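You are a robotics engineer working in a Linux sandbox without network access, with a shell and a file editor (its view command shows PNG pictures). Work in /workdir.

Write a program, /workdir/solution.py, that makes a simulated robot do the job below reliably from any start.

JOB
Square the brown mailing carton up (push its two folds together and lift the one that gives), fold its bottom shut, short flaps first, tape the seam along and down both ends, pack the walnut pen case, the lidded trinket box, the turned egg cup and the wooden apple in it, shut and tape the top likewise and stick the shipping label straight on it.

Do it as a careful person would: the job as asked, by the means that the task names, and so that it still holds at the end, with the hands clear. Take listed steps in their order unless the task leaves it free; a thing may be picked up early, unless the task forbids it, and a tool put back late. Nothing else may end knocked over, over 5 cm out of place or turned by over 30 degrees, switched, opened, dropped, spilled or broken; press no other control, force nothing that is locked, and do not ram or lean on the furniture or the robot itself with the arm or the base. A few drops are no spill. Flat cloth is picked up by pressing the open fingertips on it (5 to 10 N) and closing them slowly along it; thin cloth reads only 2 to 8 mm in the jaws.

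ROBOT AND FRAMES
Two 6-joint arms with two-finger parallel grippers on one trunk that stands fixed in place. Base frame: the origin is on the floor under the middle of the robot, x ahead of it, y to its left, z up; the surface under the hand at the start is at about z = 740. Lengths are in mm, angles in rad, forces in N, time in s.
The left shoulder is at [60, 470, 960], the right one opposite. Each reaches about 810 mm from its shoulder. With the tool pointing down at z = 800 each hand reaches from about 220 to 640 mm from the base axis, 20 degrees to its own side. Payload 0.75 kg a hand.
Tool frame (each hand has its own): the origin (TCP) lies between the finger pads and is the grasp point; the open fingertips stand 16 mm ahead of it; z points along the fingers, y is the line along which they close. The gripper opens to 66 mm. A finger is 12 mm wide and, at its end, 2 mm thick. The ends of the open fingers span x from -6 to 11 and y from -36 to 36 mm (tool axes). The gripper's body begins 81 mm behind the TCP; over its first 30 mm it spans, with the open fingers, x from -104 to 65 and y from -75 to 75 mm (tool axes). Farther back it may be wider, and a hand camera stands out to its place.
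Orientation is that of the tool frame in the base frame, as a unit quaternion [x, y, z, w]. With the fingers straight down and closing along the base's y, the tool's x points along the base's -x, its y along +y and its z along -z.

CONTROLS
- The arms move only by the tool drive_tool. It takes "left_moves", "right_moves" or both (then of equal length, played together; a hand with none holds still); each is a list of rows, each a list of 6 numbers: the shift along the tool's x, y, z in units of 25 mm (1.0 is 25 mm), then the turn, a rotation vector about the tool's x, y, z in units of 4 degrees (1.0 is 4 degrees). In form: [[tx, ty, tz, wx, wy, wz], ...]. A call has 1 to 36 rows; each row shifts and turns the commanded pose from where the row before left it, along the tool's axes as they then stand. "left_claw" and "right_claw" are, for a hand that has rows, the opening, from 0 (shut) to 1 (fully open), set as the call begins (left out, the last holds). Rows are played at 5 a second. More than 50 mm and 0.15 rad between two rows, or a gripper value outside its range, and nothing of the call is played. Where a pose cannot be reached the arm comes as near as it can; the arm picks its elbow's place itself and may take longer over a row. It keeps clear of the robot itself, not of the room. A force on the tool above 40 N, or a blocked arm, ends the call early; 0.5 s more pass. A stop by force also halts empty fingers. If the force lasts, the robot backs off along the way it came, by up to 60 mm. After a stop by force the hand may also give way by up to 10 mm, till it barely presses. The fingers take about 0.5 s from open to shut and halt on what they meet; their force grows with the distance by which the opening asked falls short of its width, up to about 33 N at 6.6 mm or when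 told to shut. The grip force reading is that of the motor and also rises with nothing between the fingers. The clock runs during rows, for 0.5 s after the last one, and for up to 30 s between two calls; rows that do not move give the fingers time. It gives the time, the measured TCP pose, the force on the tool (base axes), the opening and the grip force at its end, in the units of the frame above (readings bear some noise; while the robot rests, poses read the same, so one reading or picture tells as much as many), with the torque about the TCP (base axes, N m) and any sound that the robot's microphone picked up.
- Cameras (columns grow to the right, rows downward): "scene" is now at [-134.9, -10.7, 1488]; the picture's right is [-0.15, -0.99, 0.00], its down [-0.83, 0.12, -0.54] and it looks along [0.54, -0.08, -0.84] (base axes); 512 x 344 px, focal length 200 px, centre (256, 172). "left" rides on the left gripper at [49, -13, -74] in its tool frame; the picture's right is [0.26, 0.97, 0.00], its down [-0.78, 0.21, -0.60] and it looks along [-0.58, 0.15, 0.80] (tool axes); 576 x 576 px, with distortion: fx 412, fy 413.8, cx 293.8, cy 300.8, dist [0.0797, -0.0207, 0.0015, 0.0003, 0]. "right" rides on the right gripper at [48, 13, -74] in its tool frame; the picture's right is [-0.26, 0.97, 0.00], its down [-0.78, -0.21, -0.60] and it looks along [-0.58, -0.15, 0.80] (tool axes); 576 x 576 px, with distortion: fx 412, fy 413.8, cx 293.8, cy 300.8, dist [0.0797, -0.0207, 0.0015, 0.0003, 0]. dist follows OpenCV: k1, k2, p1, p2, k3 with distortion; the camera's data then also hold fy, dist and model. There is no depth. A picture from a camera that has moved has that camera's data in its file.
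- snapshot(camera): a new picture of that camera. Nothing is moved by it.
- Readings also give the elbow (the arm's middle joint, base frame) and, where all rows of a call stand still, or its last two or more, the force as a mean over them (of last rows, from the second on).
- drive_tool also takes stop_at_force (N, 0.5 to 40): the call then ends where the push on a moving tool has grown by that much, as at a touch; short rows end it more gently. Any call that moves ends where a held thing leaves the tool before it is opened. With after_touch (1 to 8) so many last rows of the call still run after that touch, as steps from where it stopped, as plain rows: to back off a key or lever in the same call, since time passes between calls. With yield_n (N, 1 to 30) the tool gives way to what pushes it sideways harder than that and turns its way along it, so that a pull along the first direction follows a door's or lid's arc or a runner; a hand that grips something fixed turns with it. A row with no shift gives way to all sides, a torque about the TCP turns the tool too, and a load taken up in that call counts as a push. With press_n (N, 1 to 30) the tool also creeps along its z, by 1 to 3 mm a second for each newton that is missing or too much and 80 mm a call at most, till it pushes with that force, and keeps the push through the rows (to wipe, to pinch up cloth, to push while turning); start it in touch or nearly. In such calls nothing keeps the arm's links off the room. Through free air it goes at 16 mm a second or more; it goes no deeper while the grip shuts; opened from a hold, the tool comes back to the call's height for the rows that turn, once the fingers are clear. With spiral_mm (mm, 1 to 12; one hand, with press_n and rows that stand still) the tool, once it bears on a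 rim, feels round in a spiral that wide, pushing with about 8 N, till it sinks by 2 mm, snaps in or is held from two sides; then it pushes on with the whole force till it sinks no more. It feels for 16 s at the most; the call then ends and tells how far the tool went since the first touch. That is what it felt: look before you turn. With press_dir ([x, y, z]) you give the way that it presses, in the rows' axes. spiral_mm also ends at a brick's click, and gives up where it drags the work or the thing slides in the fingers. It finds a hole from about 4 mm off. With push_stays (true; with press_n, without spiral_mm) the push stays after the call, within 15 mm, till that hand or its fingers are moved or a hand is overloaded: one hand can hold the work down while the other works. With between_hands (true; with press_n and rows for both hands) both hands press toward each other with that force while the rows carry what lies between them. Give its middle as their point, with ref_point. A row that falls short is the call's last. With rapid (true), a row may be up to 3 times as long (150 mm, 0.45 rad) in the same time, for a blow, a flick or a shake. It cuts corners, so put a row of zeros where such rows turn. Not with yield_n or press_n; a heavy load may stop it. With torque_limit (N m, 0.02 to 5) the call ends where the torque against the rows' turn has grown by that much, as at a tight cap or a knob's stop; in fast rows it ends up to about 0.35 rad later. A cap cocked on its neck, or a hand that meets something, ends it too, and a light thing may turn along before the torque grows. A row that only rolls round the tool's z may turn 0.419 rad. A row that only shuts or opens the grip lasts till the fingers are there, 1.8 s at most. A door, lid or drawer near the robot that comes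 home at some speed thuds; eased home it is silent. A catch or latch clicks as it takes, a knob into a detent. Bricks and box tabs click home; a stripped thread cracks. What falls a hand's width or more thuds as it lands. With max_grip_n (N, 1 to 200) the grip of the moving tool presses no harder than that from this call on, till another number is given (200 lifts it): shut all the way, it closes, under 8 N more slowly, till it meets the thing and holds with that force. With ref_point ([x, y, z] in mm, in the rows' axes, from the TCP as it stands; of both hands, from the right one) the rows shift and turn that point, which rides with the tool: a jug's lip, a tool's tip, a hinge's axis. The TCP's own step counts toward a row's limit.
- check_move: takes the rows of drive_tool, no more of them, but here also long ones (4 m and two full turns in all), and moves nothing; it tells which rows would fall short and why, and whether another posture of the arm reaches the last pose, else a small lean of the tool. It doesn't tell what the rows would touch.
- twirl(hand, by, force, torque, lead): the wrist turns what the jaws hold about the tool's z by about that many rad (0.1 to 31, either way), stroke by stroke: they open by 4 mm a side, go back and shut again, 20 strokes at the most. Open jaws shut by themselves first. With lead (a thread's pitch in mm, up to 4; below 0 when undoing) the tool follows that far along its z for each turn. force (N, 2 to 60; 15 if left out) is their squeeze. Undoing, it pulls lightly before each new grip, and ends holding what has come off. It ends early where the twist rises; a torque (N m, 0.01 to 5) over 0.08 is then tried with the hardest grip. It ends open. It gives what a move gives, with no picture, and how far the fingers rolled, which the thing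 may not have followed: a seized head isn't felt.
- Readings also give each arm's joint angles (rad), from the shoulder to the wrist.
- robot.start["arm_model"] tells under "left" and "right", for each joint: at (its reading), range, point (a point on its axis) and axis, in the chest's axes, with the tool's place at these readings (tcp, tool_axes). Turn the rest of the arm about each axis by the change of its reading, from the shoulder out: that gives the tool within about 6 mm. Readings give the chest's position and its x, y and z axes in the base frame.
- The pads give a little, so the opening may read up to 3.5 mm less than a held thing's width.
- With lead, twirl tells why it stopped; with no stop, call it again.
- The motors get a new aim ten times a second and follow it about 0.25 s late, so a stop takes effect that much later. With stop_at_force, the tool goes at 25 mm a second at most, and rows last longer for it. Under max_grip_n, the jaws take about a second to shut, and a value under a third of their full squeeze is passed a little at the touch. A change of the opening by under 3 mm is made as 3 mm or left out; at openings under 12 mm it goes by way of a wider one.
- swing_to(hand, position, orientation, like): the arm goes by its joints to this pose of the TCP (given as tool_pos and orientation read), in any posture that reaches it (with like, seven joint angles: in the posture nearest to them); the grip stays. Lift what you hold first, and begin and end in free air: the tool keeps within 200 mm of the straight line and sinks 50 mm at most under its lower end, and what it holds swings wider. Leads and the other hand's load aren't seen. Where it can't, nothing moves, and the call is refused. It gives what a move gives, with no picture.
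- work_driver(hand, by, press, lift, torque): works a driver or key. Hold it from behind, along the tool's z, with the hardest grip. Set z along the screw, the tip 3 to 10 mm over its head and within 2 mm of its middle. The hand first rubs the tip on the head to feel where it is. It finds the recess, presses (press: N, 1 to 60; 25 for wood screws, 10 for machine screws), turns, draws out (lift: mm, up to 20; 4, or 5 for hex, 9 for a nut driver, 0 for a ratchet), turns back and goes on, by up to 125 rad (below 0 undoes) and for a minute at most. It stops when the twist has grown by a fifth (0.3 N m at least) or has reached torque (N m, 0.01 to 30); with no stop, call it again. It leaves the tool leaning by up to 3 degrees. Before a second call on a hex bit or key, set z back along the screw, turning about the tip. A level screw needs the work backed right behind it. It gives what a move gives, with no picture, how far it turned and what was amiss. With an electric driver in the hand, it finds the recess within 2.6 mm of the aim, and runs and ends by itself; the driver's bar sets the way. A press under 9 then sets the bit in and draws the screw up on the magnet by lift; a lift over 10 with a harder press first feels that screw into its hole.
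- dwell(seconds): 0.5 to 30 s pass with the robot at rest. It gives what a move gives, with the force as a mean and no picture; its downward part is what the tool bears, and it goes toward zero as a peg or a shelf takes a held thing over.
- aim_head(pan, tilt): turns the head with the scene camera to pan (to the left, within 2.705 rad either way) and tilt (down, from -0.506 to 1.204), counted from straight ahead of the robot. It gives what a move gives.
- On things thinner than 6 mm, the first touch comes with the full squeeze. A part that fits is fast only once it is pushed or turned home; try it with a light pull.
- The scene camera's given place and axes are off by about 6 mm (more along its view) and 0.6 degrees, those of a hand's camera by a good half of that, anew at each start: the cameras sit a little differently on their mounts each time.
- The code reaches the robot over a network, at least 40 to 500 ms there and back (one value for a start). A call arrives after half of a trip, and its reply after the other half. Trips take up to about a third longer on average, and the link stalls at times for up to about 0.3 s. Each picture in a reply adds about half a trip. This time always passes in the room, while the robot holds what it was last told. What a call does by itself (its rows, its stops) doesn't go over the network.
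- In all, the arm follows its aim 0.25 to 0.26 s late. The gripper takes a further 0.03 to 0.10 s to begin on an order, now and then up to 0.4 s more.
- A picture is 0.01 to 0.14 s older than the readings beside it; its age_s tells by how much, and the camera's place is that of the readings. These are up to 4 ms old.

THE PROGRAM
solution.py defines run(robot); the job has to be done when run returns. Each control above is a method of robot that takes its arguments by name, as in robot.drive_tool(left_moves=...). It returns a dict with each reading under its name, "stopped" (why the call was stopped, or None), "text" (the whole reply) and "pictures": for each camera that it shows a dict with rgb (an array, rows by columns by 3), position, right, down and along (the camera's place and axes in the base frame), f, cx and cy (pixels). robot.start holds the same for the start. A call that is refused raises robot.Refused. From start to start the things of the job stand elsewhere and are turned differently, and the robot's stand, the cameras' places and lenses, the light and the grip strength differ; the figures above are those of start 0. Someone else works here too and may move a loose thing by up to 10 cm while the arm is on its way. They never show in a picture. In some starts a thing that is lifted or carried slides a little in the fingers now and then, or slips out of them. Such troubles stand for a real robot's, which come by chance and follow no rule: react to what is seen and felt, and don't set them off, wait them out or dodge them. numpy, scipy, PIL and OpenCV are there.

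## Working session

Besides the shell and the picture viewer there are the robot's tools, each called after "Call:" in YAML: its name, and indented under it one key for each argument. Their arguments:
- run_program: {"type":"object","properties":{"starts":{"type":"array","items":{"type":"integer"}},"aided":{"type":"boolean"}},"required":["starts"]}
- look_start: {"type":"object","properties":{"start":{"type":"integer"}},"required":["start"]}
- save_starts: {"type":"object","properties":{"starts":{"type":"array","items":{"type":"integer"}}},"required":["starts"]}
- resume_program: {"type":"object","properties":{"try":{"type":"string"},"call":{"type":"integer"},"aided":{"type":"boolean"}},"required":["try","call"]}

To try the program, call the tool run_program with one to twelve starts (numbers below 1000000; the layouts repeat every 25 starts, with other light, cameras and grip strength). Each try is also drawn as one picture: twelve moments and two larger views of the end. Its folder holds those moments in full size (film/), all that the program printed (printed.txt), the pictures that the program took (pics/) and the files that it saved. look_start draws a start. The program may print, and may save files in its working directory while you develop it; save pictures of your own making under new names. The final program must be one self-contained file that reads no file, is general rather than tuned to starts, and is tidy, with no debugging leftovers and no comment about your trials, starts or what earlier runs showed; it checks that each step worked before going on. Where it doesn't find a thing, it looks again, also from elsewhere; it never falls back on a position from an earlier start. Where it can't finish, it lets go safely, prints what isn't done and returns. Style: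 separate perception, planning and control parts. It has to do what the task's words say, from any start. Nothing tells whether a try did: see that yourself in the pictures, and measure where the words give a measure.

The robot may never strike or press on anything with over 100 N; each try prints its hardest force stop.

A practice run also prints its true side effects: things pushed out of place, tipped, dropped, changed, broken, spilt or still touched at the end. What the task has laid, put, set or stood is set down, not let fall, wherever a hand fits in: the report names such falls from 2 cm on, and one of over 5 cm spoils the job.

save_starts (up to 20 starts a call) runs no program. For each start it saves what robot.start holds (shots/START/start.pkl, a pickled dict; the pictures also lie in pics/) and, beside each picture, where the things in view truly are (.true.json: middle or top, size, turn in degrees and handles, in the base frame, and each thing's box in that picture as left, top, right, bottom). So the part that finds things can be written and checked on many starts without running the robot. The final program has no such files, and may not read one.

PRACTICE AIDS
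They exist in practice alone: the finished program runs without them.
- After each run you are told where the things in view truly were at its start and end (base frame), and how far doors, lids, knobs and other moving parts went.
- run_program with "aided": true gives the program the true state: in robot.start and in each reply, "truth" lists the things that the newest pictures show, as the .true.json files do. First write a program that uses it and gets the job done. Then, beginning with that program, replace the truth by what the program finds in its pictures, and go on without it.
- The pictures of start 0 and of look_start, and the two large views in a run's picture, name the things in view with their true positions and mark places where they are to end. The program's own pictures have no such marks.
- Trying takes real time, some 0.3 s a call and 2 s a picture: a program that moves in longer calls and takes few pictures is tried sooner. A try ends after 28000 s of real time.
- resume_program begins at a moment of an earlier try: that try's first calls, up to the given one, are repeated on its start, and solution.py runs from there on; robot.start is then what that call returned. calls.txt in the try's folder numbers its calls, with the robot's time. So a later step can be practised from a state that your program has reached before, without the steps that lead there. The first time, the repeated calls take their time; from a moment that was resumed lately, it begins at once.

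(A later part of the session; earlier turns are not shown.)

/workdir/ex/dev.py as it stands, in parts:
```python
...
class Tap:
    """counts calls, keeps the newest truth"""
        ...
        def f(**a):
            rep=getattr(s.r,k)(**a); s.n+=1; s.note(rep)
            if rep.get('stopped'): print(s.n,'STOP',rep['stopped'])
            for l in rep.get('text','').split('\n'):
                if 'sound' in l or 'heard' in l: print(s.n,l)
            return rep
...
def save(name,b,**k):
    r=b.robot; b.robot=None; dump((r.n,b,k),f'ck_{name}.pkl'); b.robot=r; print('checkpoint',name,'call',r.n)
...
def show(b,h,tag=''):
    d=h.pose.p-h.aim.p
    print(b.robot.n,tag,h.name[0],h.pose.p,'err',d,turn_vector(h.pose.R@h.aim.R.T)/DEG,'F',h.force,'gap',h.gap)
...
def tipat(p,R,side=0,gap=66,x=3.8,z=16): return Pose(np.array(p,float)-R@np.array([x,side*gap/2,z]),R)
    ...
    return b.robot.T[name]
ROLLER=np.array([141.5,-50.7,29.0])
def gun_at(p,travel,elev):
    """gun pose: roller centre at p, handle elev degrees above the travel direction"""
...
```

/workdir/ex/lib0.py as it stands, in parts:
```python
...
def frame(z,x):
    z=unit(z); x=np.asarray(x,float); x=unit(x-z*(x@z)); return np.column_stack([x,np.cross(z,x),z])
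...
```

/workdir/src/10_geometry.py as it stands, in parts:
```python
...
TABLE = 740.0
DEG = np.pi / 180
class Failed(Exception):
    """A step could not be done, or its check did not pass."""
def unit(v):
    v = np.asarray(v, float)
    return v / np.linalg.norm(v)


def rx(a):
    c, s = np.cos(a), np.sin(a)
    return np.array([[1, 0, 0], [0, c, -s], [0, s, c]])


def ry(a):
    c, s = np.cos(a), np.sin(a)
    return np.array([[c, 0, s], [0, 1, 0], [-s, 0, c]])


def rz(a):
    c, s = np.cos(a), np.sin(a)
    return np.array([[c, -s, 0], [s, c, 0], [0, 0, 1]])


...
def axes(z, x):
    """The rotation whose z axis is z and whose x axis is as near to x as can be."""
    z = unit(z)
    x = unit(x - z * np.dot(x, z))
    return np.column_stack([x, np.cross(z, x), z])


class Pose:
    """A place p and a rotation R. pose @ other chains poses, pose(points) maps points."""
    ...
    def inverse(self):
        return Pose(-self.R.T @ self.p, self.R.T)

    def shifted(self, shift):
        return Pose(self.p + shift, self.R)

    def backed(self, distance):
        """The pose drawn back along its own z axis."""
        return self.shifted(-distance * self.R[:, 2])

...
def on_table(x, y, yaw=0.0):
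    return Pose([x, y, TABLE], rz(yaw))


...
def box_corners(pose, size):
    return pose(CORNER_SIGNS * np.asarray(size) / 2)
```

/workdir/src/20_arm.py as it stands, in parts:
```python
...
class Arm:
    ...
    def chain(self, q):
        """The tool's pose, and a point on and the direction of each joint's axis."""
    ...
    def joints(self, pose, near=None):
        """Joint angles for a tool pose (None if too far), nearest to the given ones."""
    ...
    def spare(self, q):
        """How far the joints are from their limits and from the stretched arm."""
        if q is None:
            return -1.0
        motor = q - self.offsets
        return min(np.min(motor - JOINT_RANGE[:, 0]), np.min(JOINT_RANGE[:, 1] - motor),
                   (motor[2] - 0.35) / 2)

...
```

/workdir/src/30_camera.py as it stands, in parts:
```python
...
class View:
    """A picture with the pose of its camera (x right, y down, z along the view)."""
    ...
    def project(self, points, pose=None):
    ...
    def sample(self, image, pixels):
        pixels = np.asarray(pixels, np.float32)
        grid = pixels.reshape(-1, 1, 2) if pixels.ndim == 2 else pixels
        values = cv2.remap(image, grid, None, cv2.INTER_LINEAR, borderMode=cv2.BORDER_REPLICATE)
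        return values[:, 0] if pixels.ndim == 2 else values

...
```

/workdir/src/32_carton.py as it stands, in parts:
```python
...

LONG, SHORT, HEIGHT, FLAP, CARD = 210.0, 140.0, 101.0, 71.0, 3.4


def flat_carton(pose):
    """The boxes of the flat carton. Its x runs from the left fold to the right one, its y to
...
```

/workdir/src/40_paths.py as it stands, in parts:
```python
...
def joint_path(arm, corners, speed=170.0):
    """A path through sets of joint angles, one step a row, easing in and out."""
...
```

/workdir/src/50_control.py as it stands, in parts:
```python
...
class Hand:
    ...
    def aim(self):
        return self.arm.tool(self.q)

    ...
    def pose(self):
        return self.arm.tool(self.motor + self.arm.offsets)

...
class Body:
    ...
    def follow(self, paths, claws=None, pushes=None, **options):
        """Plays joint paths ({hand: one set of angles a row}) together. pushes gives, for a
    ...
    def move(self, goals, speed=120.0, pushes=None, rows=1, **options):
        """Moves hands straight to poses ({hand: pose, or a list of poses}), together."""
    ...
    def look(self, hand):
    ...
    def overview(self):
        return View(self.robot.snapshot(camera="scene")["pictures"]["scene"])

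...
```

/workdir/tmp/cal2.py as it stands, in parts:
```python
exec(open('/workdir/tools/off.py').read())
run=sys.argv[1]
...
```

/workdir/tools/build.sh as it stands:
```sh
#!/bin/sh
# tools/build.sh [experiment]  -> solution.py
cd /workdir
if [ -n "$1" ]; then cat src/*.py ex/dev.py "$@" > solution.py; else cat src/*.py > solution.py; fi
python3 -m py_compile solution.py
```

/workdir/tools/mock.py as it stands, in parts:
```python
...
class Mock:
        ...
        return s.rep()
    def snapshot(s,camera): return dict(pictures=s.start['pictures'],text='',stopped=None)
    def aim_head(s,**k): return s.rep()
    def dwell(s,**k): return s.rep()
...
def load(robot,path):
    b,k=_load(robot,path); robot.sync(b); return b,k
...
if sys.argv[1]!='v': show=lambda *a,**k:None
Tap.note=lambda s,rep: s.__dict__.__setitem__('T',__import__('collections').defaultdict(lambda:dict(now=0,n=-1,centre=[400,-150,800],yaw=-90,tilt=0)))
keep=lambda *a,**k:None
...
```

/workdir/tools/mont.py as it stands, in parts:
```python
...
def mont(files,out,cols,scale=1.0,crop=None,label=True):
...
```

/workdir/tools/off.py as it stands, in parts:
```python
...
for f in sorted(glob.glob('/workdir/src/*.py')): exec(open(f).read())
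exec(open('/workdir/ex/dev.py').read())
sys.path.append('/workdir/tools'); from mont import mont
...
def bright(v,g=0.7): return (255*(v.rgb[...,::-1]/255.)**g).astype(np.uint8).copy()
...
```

View /workdir/tmp/m.png

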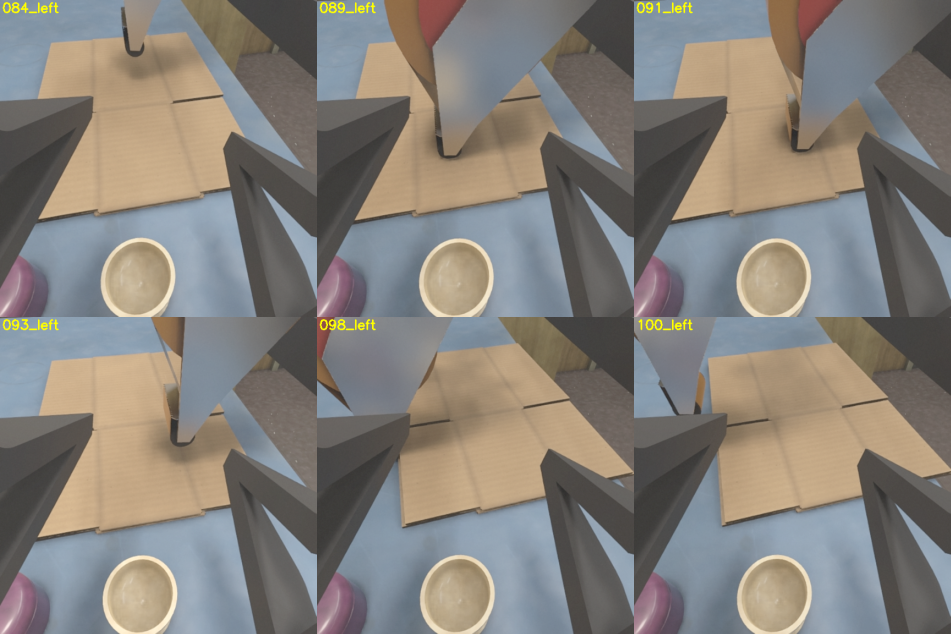

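```bash
cd /workdir
python3 - <<'E'
import re
s=open('/workdir/src/32_carton.py').read()
open('/workdir/tmp/32_old.py','w').write(s)
E
cat > src/25_things.py <<'E'
# ======================================================================================
# Models of the things
# ======================================================================================

LONG, SHORT, HEIGHT, FLAP, CARD = 210.0, 140.0, 101.0, 71.0, 3.4
SQUARE = np.pi / 2


class Block:
    """A box-shaped solid: its middle's pose and its size."""

    def __init__(self, pose, size):
        self.pose, self.size = pose, np.array(size, float)

    @property
    def corners(self):
        return box_corners(self.pose, self.size)

    def placed(self, pose):
        return Block(pose @ self.pose, self.size)


def block(low, high):
    low, high = np.array(low, float), np.array(high, float)
    return Block(Pose((low + high) / 2), high - low)


class Carton:
    """The carton. Its frame lies in the tube's middle, x along the long walls and z toward the
    end that is worked on. Walls 0 to 3 face -y, +x, +y and -x. lean is the short walls' angle
    to x; flaps holds the inward angles of the four flaps at the +z end, then at the other."""

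    def __init__(self, pose, lean=SQUARE, flaps=None):
        self.pose, self.lean = pose, lean
        self.flaps = np.zeros((2, 4)) if flaps is None else np.array(flaps, float)

    def placed(self, pose):
        return Carton(pose, self.lean, self.flaps)

    def wall(self, k):
        """The middle of a wall's inner face: x along the wall, y into the carton."""
        middle = (X * LONG / 2 if k % 2 else -rz(self.lean)[:, 0] * SHORT / 2) * (1 if k < 2 else -1)
        return self.pose @ Pose(middle, rz((self.lean if k % 2 else 0) + np.pi * (k // 2)))

    def hinge(self, k, end=0):
        """The middle of a flap's crease: x along it, y into the carton, z out of the tube."""
        return self.wall(k) @ Pose(R=ry(np.pi * end)) @ Pose(Z * (HEIGHT / 2 - 3.6 * (k % 2)))

    def flap(self, k, end=0, angle=None):
        """As hinge, but with z along the flap."""
        return self.hinge(k, end) @ Pose(R=rx(-(self.flaps[end, k] if angle is None else angle)))

    def blocks(self):
        """Each wall, followed by its two flaps."""
        parts = []
        for k, width in enumerate((LONG, SHORT) * 2):
            tall = HEIGHT / 2 - 3.6 * (k % 2)
            parts.append(block([-width / 2 - 1, -CARD, -tall], [width / 2 + 1, 0, tall])
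                         .placed(self.wall(k)))
            sheet = block([2.5 - width / 2, -CARD, 0], [width / 2 - 2.5, 0, FLAP])
            parts += [sheet.placed(self.flap(k, end)) for end in (0, 1)]
        return parts

    def boxes(self):
        return np.array([part.corners for part in self.blocks()])


def lying_carton(place, lean, flaps=None):
    """The carton on its front wall, with the bottom as the end that is worked on. place lies
    under that wall's middle, with x from the left fold to the right one and y to the top."""
    middle = [np.cos(lean) * SHORT / 2, 0, np.sin(lean) * SHORT / 2 + CARD]
    return Carton(place @ Pose(middle, rx(np.pi / 2)), lean, flaps)


# The tape gun's frame lies on the table under its middle, with x to the nose.
GUN_PARTS = [block([-154, -28, 13], [-20, -5, 45]), block([-18, -45, 0], [90, 64, 56]),
             block([60, -63, 0], [154, -20, 56])]
ROLLER, ROLLER_RADIUS = np.array([141.5, -50.7, 29.0]), 12.0

FIXTURES = [block([-400, -1500, 600], [1500, 1500, TABLE]),
            block([-400, -800, 770], [190, 800, 828]),
            block([740, -700, TABLE], [1000, 700, 1050])]


E
cat > src/42_routes.py <<'E'
# ======================================================================================
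# Planning: keeping clear
# ======================================================================================

# Balls (x, y, z, radius) that cover a finger, counted from its inner face, and the gripper's body.
FINGER_BALLS = np.array([[3.8, 2, 11, 5], [4, 4, 2, 9], [4, 7, -12, 13], [-7, 12, -28, 13],
                         [11, 12, -28, 13], [-15, 16, -45, 15], [15, 16, -45, 15],
                         [-8, 16, -68, 16], [8, 16, -68, 16]])
BODY_BALLS = np.array([[x, y, -92, 18] for x in (-20, 12) for y in (-62, -31, 0, 31, 62)]
                      + [[x, y, -122, 25] for x in (-85, -55) for y in (-10, 10)]
                      + [[54, -10, -86, 19], [54, 10, -86, 19], [-10, 0, -122, 33],
                         [0, 0, -165, 38], [0, 0, -200, 40]])


def balls_in(part):
    """Balls that cover a block."""
    radius = max(part.size.min() * 0.62, 14.0)
    counts = np.ceil(part.size / (1.62 * radius)).astype(int)
    grid = itertools.product(*[((np.arange(n) + 0.5) / n - 0.5) * s for n, s in zip(counts, part.size)])
    centres = part.pose(list(grid))
    return np.column_stack([centres, np.full(len(centres), radius)])


def hand_balls(gap, carried=()):
    """The gripper, and the blocks that it carries, as balls in the tool's frame."""
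    finger = FINGER_BALLS + [0, gap / 2, 0, 0]
    return np.concatenate([finger, finger * [1, -1, 1, 1], BODY_BALLS, *map(balls_in, carried)])


def arm_balls(arm, q, balls):
    """The hand's balls and the links' in the room."""
    tool, points, _ = arm.chain(q)
    links = np.r_[np.linspace(points[0], points[2], 6)[2:], np.linspace(points[2], points[3], 8)[1:-1]]
    return np.r_[np.column_stack([tool(balls[:, :3]), balls[:, 3]]),
                 np.column_stack([links, np.full(len(links), 34.0)])]


class Room:
    """What a hand has to keep clear of: blocks, and the balls of the other arm."""

    def __init__(self, blocks, other=None):
        self.centres = np.array([part.pose.p for part in blocks])
        self.turns = np.array([part.pose.R for part in blocks])
        self.halves = np.array([part.size / 2 for part in blocks])
        self.other = other

    def clearance(self, balls):
        local = (balls[None, :, :3] - self.centres[:, None]) @ self.turns
        beyond = np.abs(local) - self.halves[:, None]
        distance = np.linalg.norm(np.maximum(beyond, 0), axis=2) + np.minimum(beyond.max(axis=2), 0)
        least = np.min(distance - balls[:, 3])
        if self.other is not None:
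            apart = np.linalg.norm(balls[:, None, :3] - self.other[:, :3], axis=2)
            least = min(least, np.min(apart - balls[:, 3:] - self.other[:, 3]) - 10)
        return least


def plan_route(arm, balls, start, goal, room, margin=22.0):
    """Sets of joint angles from start to goal between which the arm keeps clear."""
    reach = np.array([600, 600, 450, 250, 250, 150.0])

    def clearance(q):
        return room.clearance(arm_balls(arm, q, balls))

    def length(corners):
        return sum(np.linalg.norm((b - a) * reach) for a, b in zip(corners, corners[1:]))

    ends = [(q, clearance(q) - 2) for q in (start, goal)]

    def free(a, b):
        count = int(length([a, b]) / 14) + 2
        for k in sorted(range(1, count), key=lambda k: -(k & -k)):
            q = a + (b - a) * k / count
            if clearance(q) < min(margin, *[room + 0.1 * length([q, end]) for end, room in ends]):
                return False
        return True

    def ways_out(q):
        tool = arm.tool(q)
        for back, up in ((0, 0), (50, 0), (0, 70), (60, 60), (0, 150), (120, 0), (50, 170), (30, 260)):
            out = arm.joints(tool.backed(back).shifted(Z * up), q)
            if back + up == 0:
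                yield [q]
            elif arm.spare(out) > 0 and out[4] > 0.2 and free(q, out):
                yield [q, out]

    if free(start, goal):
        return [start, goal]
    options = sorted((a + b[::-1] for a in ways_out(start) for b in list(ways_out(goal))), key=length)
    rng = np.random.default_rng(0)
    for detour in [0] + [0.4] * 4 + [0.8] * 8:
        for corners in options:
            k = 1 if corners[1] is goal or len(corners) == 2 else len(corners) - 2 + (corners[-2] is start)
            k = int(np.argmax([length(corners[i:i + 2]) for i in range(len(corners) - 1)])) + 1
            a, b = corners[k - 1], corners[k]
            middle = (a + b) / 2 + detour * (rng.normal(size=6) * [0.5, 0.5, 0.5, 1, 0.6, 1] - [0, 0.6, 0, 0, 0, 0])
            if arm.spare(middle) > 0 and middle[4] > 0.2 and clearance(middle) > min(margin, ends[0][1], ends[1][1]) \
                    and free(a, middle) and free(middle, b):
                return corners[:k] + [middle] + corners[k:]
    raise Failed(f"the {arm.name} arm finds no clear way to {np.round(arm.tool(goal).p)}")


E
sed -i '/k = 1 if corners\[1\] is goal/d' src/42_routes.py
python3 - <<'E'
p='/workdir/src/32_carton.py'; s=open(p).read()
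s=s.replace("LONG, SHORT, HEIGHT, FLAP, CARD = 210.0, 140.0, 101.0, 71.0, 3.4\n\n\n","\n")
open(p,'w').write(s)
p='/workdir/ex/dev.py'; s=open(p).read()
s=s.replace("ROLLER=np.array([141.5,-50.7,29.0])\n","")
s+='''
W4=on_table(412.5,-147.6,-89.28*DEG)@on_table(405,-150,-90*DEG).inverse()
NAMES=('front','right','back','left')
def truth_blocks(b,W=W4):
    out=[]
    for n,t in b.robot.T.items():
        if n[:2]=='c ' or n=='c' or 'size' not in t or 'centre' not in t or 'leaflet' in n: continue
        P=W@Pose(t['centre'],rz(t['yaw']*DEG))
        if 'gun' in n:
            if t['centre'][2]<780: out+=[p.placed(P@Pose([0,0,-29])) for p in GUN_PARTS]
        else: out.append(Block(P,np.maximum(t['size'],2)))
    return out
def route(b,h,goal,c=None,gap=None,carried=(),speed=170,margin=22,claws=None):
    q=h.arm.joints(goal) if isinstance(goal,Pose) else np.array(goal,float)
    if h.arm.spare(q)<0: raise Failed('unreachable %s %s'%(goal.p,q))
    o=b.left if h is b.right else b.right
    room=Room(FIXTURES+truth_blocks(b)+(c.blocks() if c else []),arm_balls(o.arm,o.q,hand_balls(o.gap,getattr(o,'carried',()))))
    balls=hand_balls(h.gap if gap is None else gap,carried or getattr(h,'carried',()))
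    cl=room.clearance(arm_balls(h.arm,q,balls))
    if cl<5: print('goal clearance',h.name,round(cl))
    return b.follow({h:joint_path(h.arm,plan_route(h.arm,balls,h.q,q,room,margin),speed)},claws=None if gap is None else {h:gap})
def truth_carton(b,c,W=W4,age=0,quiet=False):
    """fit the model to the truth's centres and angles"""
    T={k:t for k,t in b.robot.T.items() if t['n']>=b.robot.n-age}; c=Carton(c.pose,c.lean,c.flaps); ends=('bottom','top')[::getattr(b,'up',1)]; pts=[]
    names=NAMES if getattr(b,'up',1)==1 else ('back','right','front','left')
    for k,n in enumerate(names):
        t=T.get('c' if n=='front' else f'c {n} wall')
        if t:
            pts.append((3*k,t['centre']))
            if 'now' in t:
                a=(180-t['now'] if n=='back' else t['now'])*DEG; c.lean=a if getattr(b,'up',1)==1 else np.pi-a
        for e in (0,1):
            t=T.get(f'c {n} {ends[e]} flap')
            if t: pts.append((3*k+1+e,t['centre'])); c.flaps[e,k]=t['now']*DEG
    if len(pts)<3: print('few truth points'); return c
    B=c.placed(Pose()).blocks(); a=np.array([B[i].pose.p for i,_ in pts]); q=W([p for _,p in pts])
    Rm=Rotation.align_vectors(np.r_[q-q.mean(0),c.pose.R.T*3],np.r_[a-a.mean(0),np.eye(3)*3])[0].as_matrix(); c.pose=Pose(q.mean(0)-Rm@a.mean(0),Rm)
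    if not quiet: print(b.robot.n,'carton',c.pose.p,'x',c.pose.R[:,0]*100,'z',c.pose.R[:,2]*100,'lean %.1f'%(c.lean/DEG),np.round(c.flaps/DEG).astype(int).tolist(),'miss %.1f'%np.abs(c.pose(a)-q).max(),len(pts))
    return c
def see(b,c,cam='scene'):
    v=b.overview() if cam=='scene' else b.look(b.hands[cam]); keep(b,v,cam); return truth_carton(b,c)
'''
open(p,'w').write(s)
p='/workdir/tools/mock.py'; s=open(p).read()
s=s.replace("Tap.note=lambda s,rep: s.__dict__.__setitem__('T',__import__('collections').defaultdict(lambda:dict(now=0,n=-1,centre=[400,-150,800],yaw=-90,tilt=0)))",
"""import collections,json,glob
def _d(): return dict(now=0,n=-1,centre=[400,-150,800],yaw=-90,tilt=0)
_T=[t for v in json.load(open(glob.glob('/workdir/shots/4/pics/*scene.true.json')[0])).values() if isinstance(v,list) for t in v if isinstance(t,dict) and 'carton' not in t['name']]
Tap.note=lambda s,rep: s.__dict__.setdefault('T',{}) or s.__dict__.__setitem__('T',collections.defaultdict(_d,{t['name']:dict(t,n=-1) for t in _T}))
truth_carton=lambda b,c,*a,**k:c""")
open(p,'w').write(s)
E
cat > ex/e10.py <<'E'
def run(robot):
    b,k=load(robot,'018_start4/ck_sq80.pkl'); f=k['c']; L,R=b.left,b.right
    u,w=f.R[:,0],f.R[:,1]
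    c=see(b,lying_carton(f,76*DEG))
    b.move({R:[R.aim.shifted(40*u-20*Z),R.aim.shifted(110*u-40*Z)]},60,pushes={R:0*u}); b.move({L:L.aim},rows=3,pushes={L:0*u}); b.move({L:L.aim.backed(90)})
    c=see(b,lying_carton(f,28*DEG)); F=c.wall(0)@Pose([0,-CARD,0],rx(-np.pi/2))
    def pin(h,out=0): return tipat(F([0,-109-out,CARD+h]),axes(-Z*np.cos(42*DEG)+np.sin(42*DEG)*unit(w+0.35*u),-Z),x=8.4)
    def push(th,out=0):
        t=np.interp(th,[10,60,110,150],[10,25,42,35])*DEG; e=u*np.cos(th*DEG)+Z*np.sin(th*DEG); n=u*np.sin(th*DEG)-Z*np.cos(th*DEG)
        corner=F([105,-17,CARD])+140*e
        p=corner+(4+out)*u-12*Z if th<80 else corner-14*e+(4+out)*n
        return tipat(p,axes(-Z*np.cos(t)-u*np.sin(t),u),x=-0.8)
    route(b,L,pin(30,30),c,gap=30); b.move({L:pin(12)},50); b.move({L:pin(0)},20); b.move({L:pin(0)},rows=4,pushes={L:-12*Z}); show(b,L)
    c=see(b,c); th0=c.lean/DEG
    route(b,R,push(th0,25),c)
    for top,hold in ((105,0),(105,30),(125,0),(140,0)):
        b.move({R:[push(t) for t in np.linspace(th0,top,12)]},50); show(b,R); see(b,c)
        if hold: b.robot.dwell(seconds=hold)
        b.move({R:[push(t) for t in np.linspace(top,top-45,6)]+[push(top-60,25)]},50); c=see(b,lying_carton(f,(top-45)*DEG)); th0=c.lean/DEG
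    b.move({L:pin(0)},rows=3,pushes={L:0*Z}); b.move({L:[pin(12),pin(40,40)]},50); b.move({R:R.aim.shifted(30*u+80*Z)}); c=see(b,c)
    save('square',b,c=c)
E
tools/build.sh ex/e10.py && python3 tools/mock.py | tail -8
```

```text
goal clearance left -28
checkpoint square call 93
mock ok, time 51.5
```

```bash
cd /workdir && cat > ex/e10.py <<'E'
def run(robot):
    b,k=load(robot,'018_start4/ck_sq80.pkl'); f=k['c']; L,R=b.left,b.right
    u,w=f.R[:,0],f.R[:,1]
    c=see(b,lying_carton(f,76*DEG))
    b.move({R:[R.aim.shifted(40*u-20*Z),R.aim.shifted(110*u-20*Z)]},60,pushes={R:0*u}); b.move({L:L.aim},rows=3,pushes={L:-6*Z})
    c=see(b,lying_carton(f,28*DEG)); G=36
    def fork(th,out=0,F=f):
        e=np.interp(th,[30,90,135],[50,48,66])*DEG; th=th*DEG
        d=G/np.sin(e) if th<e else G*(np.sin(e)+np.cos(e)/np.tan(th))
        corner=F([105+140*np.cos(th)+CARD*np.tan(th/2),-10,2*CARD+140*np.sin(th)])
        Rm=axes(-Z*np.sin(e)-F.R[:,0]*np.cos(e),-F.R[:,1])
        return tipat(corner-d*F.R[:,0]+Z,Rm,side=1,gap=G).backed(out)
    radial=lambda th,n: -n*(u*np.cos(th*DEG)+Z*np.sin(th*DEG))
    th0=c.lean/DEG
    b.move({R:R.aim.shifted(80*Z)}); route(b,R,fork(th0,50),c,gap=G); b.move({R:fork(th0,3)},40); see(b,c,'right')
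    b.move({R:[fork(t,2) for t in np.linspace(th0,70,8)]},50); show(b,R); see(b,c)
    b.move({R:[fork(t) for t in (78,85)]},30,pushes={R:radial(88,10)}); show(b,R); see(b,c,'right')
    b.move({L:L.aim},rows=3,pushes={L:0*u}); b.move({L:[L.aim.shifted(10*Z-6*u),L.aim.backed(170).shifted(-40*u)]}); see(b,c)
    save('fork',b,f=f)
    th0=85
    for top,hold in ((120,0),(120,30),(140,0)):
        if th0<100: b.move({R:[fork(t) for t in np.linspace(th0,105,4)]},40,pushes={R:radial(100,8)})
        b.move({R:[fork(t) for t in np.linspace(107,top,5)]},40,pushes={R:-2*Z}); show(b,R); see(b,c)
        if hold: b.robot.dwell(seconds=hold)
        b.move({R:[fork(t) for t in np.linspace(top,top-35,6)]+[fork(top-45,10),fork(top-55,40)]},50,pushes={R:0*Z}); c=see(b,lying_carton(f,(top-45)*DEG)); th0=c.lean/DEG
        if top<140:
            f=c.wall(0)@Pose([0,-CARD,0],rx(-np.pi/2)); f=on_table(*f.p[:2],f.yaw); fork.__defaults__=(0,f)
            b.move({R:[fork(th0,30),fork(th0)]},40); b.move({R:fork(th0)},rows=4,pushes={R:radial(88,10)})
    b.move({R:R.aim.shifted(30*u+80*Z)}); c=see(b,c)
    save('square',b,c=c)
E
tools/build.sh ex/e10.py && python3 tools/mock.py | tail -8
```

```text
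checkpoint fork call 76
checkpoint square call 98
mock ok, time 48.3
```

Call:
resume_program:
  try: "018_start4"
  call: 61
  aided: true

```text
start 4: the program ran to its end; ended at 215 s after 36 calls; force stops 1, the hardest at 56 N; side effects: none; picture: runs/025_start4/film.png
truly, at the start (base frame, mm): brown mailing carton middle [405.0, -150.0, 742.0], turned -90.0 degrees; walnut pen case middle [667.0, -227.0, 753.0], turned -71.0 degrees; brown mailing carton inside top [360.0, -150.0, 813.0], turned -90.0 degrees; lidded trinket box middle [514.0, 12.0, 761.0], turned -66.0 degrees; turned egg cup middle [420.0, 12.0, 761.0], turned 89.0 degrees; wooden apple middle [360.0, 170.0, 760.0], turned -154.0 degrees; shipping label middle [598.0, 80.0, 815.0], turned -90.0 degrees; brown mailing carton front bottom flap middle [319.0, -150.0, 742.0], turned to 0.0 degrees (shut 90.0, open 0.0); brown mailing carton back bottom flap middle [319.0, -290.0, 751.0], turned to 0.0 degrees (shut 90.0, open 0.0); brown mailing carton back wall middle [405.0, -290.0, 751.0], turned to 178.0 degrees (shut 90.0, open 0.0); brown mailing carton left bottom flap middle [323.0, -115.0, 748.0], turned to 0.0 degrees (shut 90.0, open 0.0); brown mailing carton left wall middle [405.0, -115.0, 748.0], turned to 2.0 degrees (shut 90.0, open 0.0); brown mailing carton front top flap middle [491.0, -150.0, 742.0], turned to 0.0 degrees (shut 90.0, open 0.0); brown mailing carton back top flap middle [491.0, -290.0, 751.0], turned to 0.0 degrees (shut 90.0, open 0.0); brown mailing carton left top flap middle [487.0, -115.0, 748.0], turned to 0.0 degrees (shut 90.0, open 0.0); red tape gun middle [434.0, -526.0, 769.0], turned 10.0 degrees
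truly, at the end (base frame, mm): brown mailing carton middle [407.0, -401.0, 742.0], turned -75.0 degrees; walnut pen case middle [667.0, -227.0, 753.0], turned -71.0 degrees; lidded trinket box middle [514.0, 12.0, 761.0], turned -66.0 degrees; turned egg cup middle [421.0, 12.0, 761.0], turned 89.0 degrees; wooden apple middle [360.0, 170.0, 760.0], turned -154.0 degrees; shipping label middle [598.0, 80.0, 815.0], turned -90.0 degrees; brown mailing carton back wall middle [408.0, -402.0, 885.0], turned to 90.7 degrees (shut 90.0, open 0.0); brown mailing carton right wall middle [435.0, -505.0, 814.0], turned to 89.3 degrees (shut 90.0, open 0.0); brown mailing carton back bottom flap middle [324.0, -425.0, 885.0], turned to 0.0 degrees (shut 90.0, open 0.0); brown mailing carton right bottom flap middle [356.0, -526.0, 813.0], turned to -0.0 degrees (shut 90.0, open 0.0); brown mailing carton back top flap middle [491.0, -380.0, 885.0], turned to 0.0 degrees (shut 90.0, open 0.0); brown mailing carton right top flap middle [515.0, -483.0, 813.0], turned to -0.0 degrees (shut 90.0, open 0.0); red tape gun middle [441.0, -568.0, 769.0], turned 12.0 degrees; label feeder middle [631.0, 80.0, 777.0], turned -90.0 degrees; brown mailing carton front bottom flap middle [324.0, -424.0, 742.0], turned to 0.1 degrees (shut 90.0, open 0.0); brown mailing carton left wall middle [379.0, -298.0, 814.0], turned to 89.3 degrees (shut 90.0, open 0.0)
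truly, parts that move: brown mailing carton front bottom flap turns from 90 (shut) to 0 (open) degrees: 0 at the start, 0 to 0.2 on the way, 0.1 at the end; brown mailing carton back bottom flap turns from 90 (shut) to 0 (open) degrees: 0 at the start, 0 to 0 on the way, 0 at the end; brown mailing carton back wall turns from 90 (shut) to 0 (open) degrees: 178 at the start, 45 to 178 on the way, 90.7 at the end; brown mailing carton left bottom flap turns from 90 (shut) to 0 (open) degrees: 0 at the start, 0 to 0 on the way, -0 at the end; brown mailing carton left wall turns from 90 (shut) to 0 (open) degrees: 2 at the start, 2 to 135 on the way, 89.3 at the end; brown mailing carton front top flap turns from 90 (shut) to 0 (open) degrees: 0 at the start, 0 to 0 on the way, 0 at the end; brown mailing carton back top flap turns from 90 (shut) to 0 (open) degrees: 0 at the start, 0 to 0 on the way, 0 at the end; brown mailing carton left top flap turns from 90 (shut) to 0 (open) degrees: 0 at the start, 0 to 0 on the way, -0 at the end
62 carton [ 414.6 -161.7  817. ] x [  2.8 -99.9   3.2] z [-100.    -2.8    1.2] lean 75.5 [[0, 0, 0, 0], [0, 0, 0, 0]] miss 0.8 11
65 carton [ 415.  -206.8  777.3] x [   2.9 -100.    -0.2] z [-100.    -2.9    0.1] lean 28.6 [[0, 0, 0, 0], [0, 0, 0, 0]] miss 0.7 10
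69 carton [ 418.  -207.9  769. ] x [  4.6 -99.9  -0.3] z [-99.9  -4.6   0. ] lean 21.1 [[0, 0, 0, 0], [0, 0, 0, 0]] miss 0.7 10
70  r [ 420.2 -306.2  894.2] err [ 12.1 -13.6  13.2] [ 0.6 -2.  -2.7] F [-2.8 -9.2 12.5] gap 35.7
71 carton [ 420.9 -172.4  807.5] x [  7.8 -99.7  -0.6] z [-99.7  -7.8  -0. ] lean 65.1 [[0, 0, 0, 0], [0, 0, 0, 0]] miss 0.6 11
72  r [ 418.9 -275.7  904.9] err [ 11.1 -12.5  17.7] [ 0.9 -1.8 -2.5] F [ -9.5 -12.5  24.3] gap 35.0
73 carton [ 420.2 -156.8  813.5] x [  7.8 -99.7  -1. ] z [-99.7  -7.8   0.1] lean 78.9 [[0, 0, 0, 0], [0, 0, 0, 0]] miss 0.8 11
76 carton [ 420.4 -152.5  812.8] x [  8.2 -99.7   0.2] z [-99.7  -8.2   0.1] lean 81.3 [[0, 0, 0, 0], [0, 0, 0, 0]] miss 0.8 11
checkpoint fork call 76
78  r [ 408.9 -183.3  883.3] err [2.1 8.  9.4] [ 1.2 -1.9  1.5] F [-0.5  2.6  8.6] gap 35.0
79 carton [ 412.5 -123.7  801.3] x [ 12.  -99.3   0.1] z [-99.3 -12.    0. ] lean 124.2 [[0, 0, 0, 0], [0, 0, 0, 0]] miss 0.6 10
81 carton [ 408.1 -230.3  813.3] x [ 10.3 -99.5   0.1] z [-99.5 -10.3   0.1] lean 96.0 [[0, 0, 0, 0], [0, 0, 0, 0]] miss 0.7 11
85  r [ 409.6 -283.7  875. ] err [ 2.5 -2.   1.1] [ 0.5 -1.   0.4] F [-2.3 -1.3  5.1] gap 35.7
86 carton [ 409.  -231.5  797.8] x [ 18.3 -98.3  -0. ] z [-98.3 -18.3   2.6] lean 130.9 [[0, 0, 0, 0], [0, 0, 0, 0]] miss 0.5 10
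89 carton [ 415.9 -334.1  812.4] x [ 18.5 -98.3   2. ] z [-98.3 -18.5   0.3] lean 106.7 [[0, 0, 0, 0], [0, 0, 0, 0]] miss 0.9 10
92 STOP stopped in row 9 (right hand): the force on the tool passed its limit at 56 N (the readings are from after the stop); the commanded pose is now the measured one
92  r [ 422.3 -375.6  865.5] err [0. 0. 0.] [0. 0. 0.] F [-2.3 -0.3 11.1] gap 35.0
93 carton [ 416.1 -330.8  793.4] x [ 24.1 -97.1   0.1] z [-97.1 -24.1   0.1] lean 134.8 [[0, 0, 0, 0], [0, 0, 0, 0]] miss 0.8 10
95 carton [ 418.  -399.2  813.5] x [ 27.4 -96.2  -0.1] z [-96.2 -27.4   0.2] lean 89.3 [[0, 0, 0, 0], [0, 0, 0, 0]] miss 0.7 10
97 carton [ 418.  -399.2  813.5] x [ 27.5 -96.2  -0. ] z [-96.2 -27.5   0.1] lean 89.3 [[0, 0, 0, 0], [0, 0, 0, 0]] miss 0.7 9
checkpoint square call 97
```

```bash
cd /workdir
cat > tmp/a.py <<'E'
exec(open('/workdir/tools/off.py').read())
Ls=pickle.load(open('/workdir/tmp/layouts.pkl','rb'))
Ls=[Ls[k] for k in sorted(Ls)] if isinstance(Ls,dict) else Ls
ims=[]
k=0.3
for i,l in enumerate(Ls):
    st=pickle.load(open(f'/workdir/shots/{i}/start.pkl','rb')); v=View(st['pictures']['scene'])
    x,y=np.meshgrid(np.arange(820,160,-1/k),np.arange(360,-740,-1/k),indexing='ij'); U=v.project(np.stack([x,y,0*x+742],-1)); im=v.sample(bright(v,.7),U)
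    def px(p): return (int((360-p[1])*k),int((820-p[0])*k))
    T=l[2]
    for n,t in T.items():
        if 'carton' in n or 'size' not in t or 'leaflet' in n: continue
        P=Pose(t['centre'],rz(t['yaw']*DEG)); s=np.array(t['size'])/2
        cv2.polylines(im,[np.array([px(P([a*s[0],c*s[1],0])) for a,c in((-1,-1),(1,-1),(1,1),(-1,1))])],True,(0,255,255) if 'feeder' not in n else (255,255,255),1)
    cv2.rectangle(im,px((500,85)),px((260,-265)),(0,0,255),1); cv2.putText(im,str(i),(2,14),0,.5,(0,255,0),2); ims.append(im)
mont(ims,'/workdir/tmp/m.png',5,1)
E
python3 tmp/a.py
```

```text
Traceback (most recent call last):
  File "/workdir/tmp/a.py", line 13, in <module>
    P=Pose(t['centre'],rz(t['yaw']*DEG)); s=np.array(t['size'])/2
           ~^^^^^^^^^^
KeyError: 'centre'
```

View /workdir/tmp/m.png

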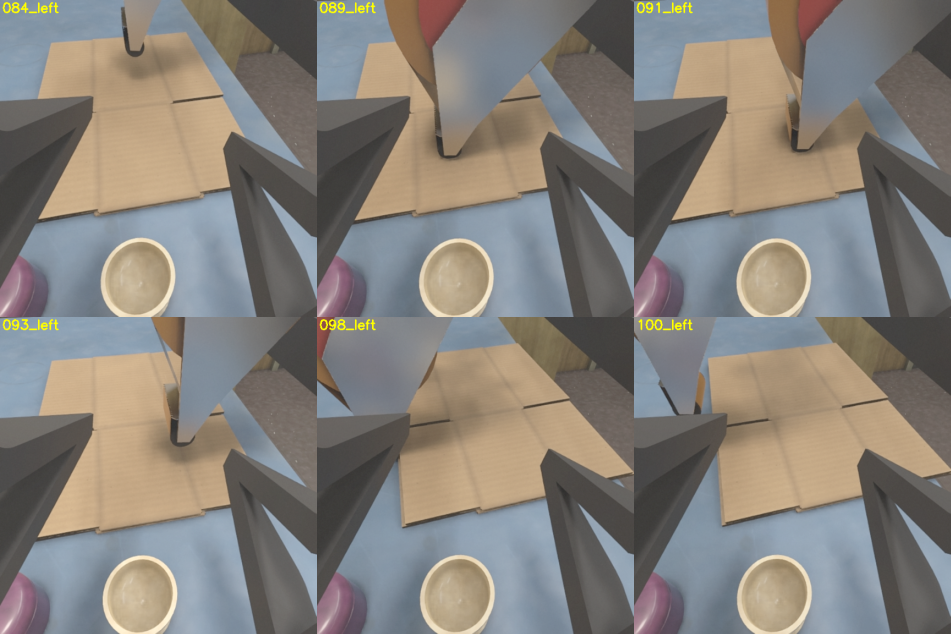

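```bash
cd /workdir && sed -i "s/P=Pose(t\['centre'\]/P=Pose(t.get('centre',t.get('top'))/" tmp/a.py && python3 tmp/a.py && python3 -c "
import pickle
L=pickle.load(open('/workdir/tmp/layouts.pkl','rb')); print({n:{k:v for k,v in t.items() if k not in('box','name')} for n,t in L[4][2].items() if 'carton' not in n})"
```

```text
{'c': {'centre': [405.0, -150.0, 742.0], 'size': [210.0, 101.0, 4.0], 'yaw': -90.0, 'tilt': 0, 'foot_top_z': [740.0, 743.0]}, 'walnut pen case': {'centre': [667.0, -227.0, 753.0], 'size': [144.0, 40.0, 26.0], 'yaw': -71.0, 'tilt': 0, 'foot_top_z': [740.0, 766.0]}, 'c inside': {'top': [360.0, -150.0, 813.0], 'size': [198.0, 128.0], 'yaw': -90.0}, 'lidded trinket box': {'centre': [514.0, 12.0, 761.0], 'size': [52.0, 52.0, 43.0], 'yaw': -66.0, 'tilt': 0, 'foot_top_z': [740.0, 783.0]}, 'turned egg cup': {'centre': [420.0, 12.0, 761.0], 'size': [44.0, 44.0, 42.0], 'yaw': 89.0, 'tilt': 0, 'foot_top_z': [740.0, 782.0]}, 'wooden apple': {'centre': [360.0, 170.0, 760.0], 'size': [54.0, 54.0, 41.0], 'yaw': -154.0, 'tilt': 0, 'foot_top_z': [740.0, 781.0]}, 'shipping label': {'centre': [598.0, 80.0, 815.0], 'size': [60.0, 100.0, 0.0], 'yaw': -90.0, 'tilt': 0, 'foot_top_z': [814.0, 816.0]}, 'c front bottom flap': {'centre': [319.0, -150.0, 742.0], 'handles': [[291.0, -116.0, 742.0]], 'moves': 'turns', 'axis': [0.0, 1.0, 0.0], 'pivot': [354.0, -150.0, 742.0], 'now': 0.0, 'shut_open': [90.0, 0.0]}, 'c back bottom flap': {'centre': [319.0, -290.0, 751.0], 'handles': [[291.0, -324.0, 751.0]], 'moves': 'turns', 'axis': [0.0, -1.0, 0.0], 'pivot': [354.0, -290.0, 751.0], 'now': 0.0, 'shut_open': [90.0, 0.0]}, 'c back wall': {'centre': [405.0, -290.0, 751.0], 'moves': 'turns', 'axis': [-1.0, 0.0, 0.0], 'pivot': [405.0, -395.0, 749.0], 'now': 178.0, 'shut_open': [90.0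, 0.0]}, 'c left bottom flap': {'centre': [323.0, -115.0, 748.0], 'handles': [[295.0, -137.0, 749.0]], 'moves': 'turns', 'axis': [0.0, -1.0, 0.03], 'pivot': [358.0, -115.0, 748.0], 'now': 0.0, 'shut_open': [90.0, 0.0]}, 'c left wall': {'centre': [405.0, -115.0, 748.0], 'moves': 'turns', 'axis': [-1.0, 0.0, 0.0], 'pivot': [405.0, -185.0, 749.0], 'now': 2.0, 'shut_open': [90.0, 0.0]}, 'c front top flap': {'centre': [491.0, -150.0, 742.0], 'handles': [[519.0, -150.0, 742.0]], 'moves': 'turns', 'axis': [0.0, -1.0, 0.0], 'pivot': [456.0, -150.0, 742.0], 'now': 0.0, 'shut_open': [90.0, 0.0]}, 'c back top flap': {'centre': [491.0, -290.0, 751.0], 'handles': [[518.0, -290.0, 751.0]], 'moves': 'turns', 'axis': [0.0, 1.0, 0.0], 'pivot': [456.0, -290.0, 751.0], 'now': 0.0, 'shut_open': [90.0, 0.0]}, 'c left top flap': {'centre': [487.0, -115.0, 748.0], 'handles': [[515.0, -115.0, 748.0]], 'moves': 'turns', 'axis': [0.0, 1.0, -0.03], 'pivot': [452.0, -115.0, 748.0], 'now': 0.0, 'shut_open': [90.0, 0.0]}, 'red tape gun': {'centre': [434.0, -526.0, 769.0], 'size': [307.0, 125.0, 58.0], 'yaw': 10.0, 'tilt': 0, 'foot_top_z': [740.0, 798.0], 'handles': [[345.0, -559.0, 769.0]]}}
```

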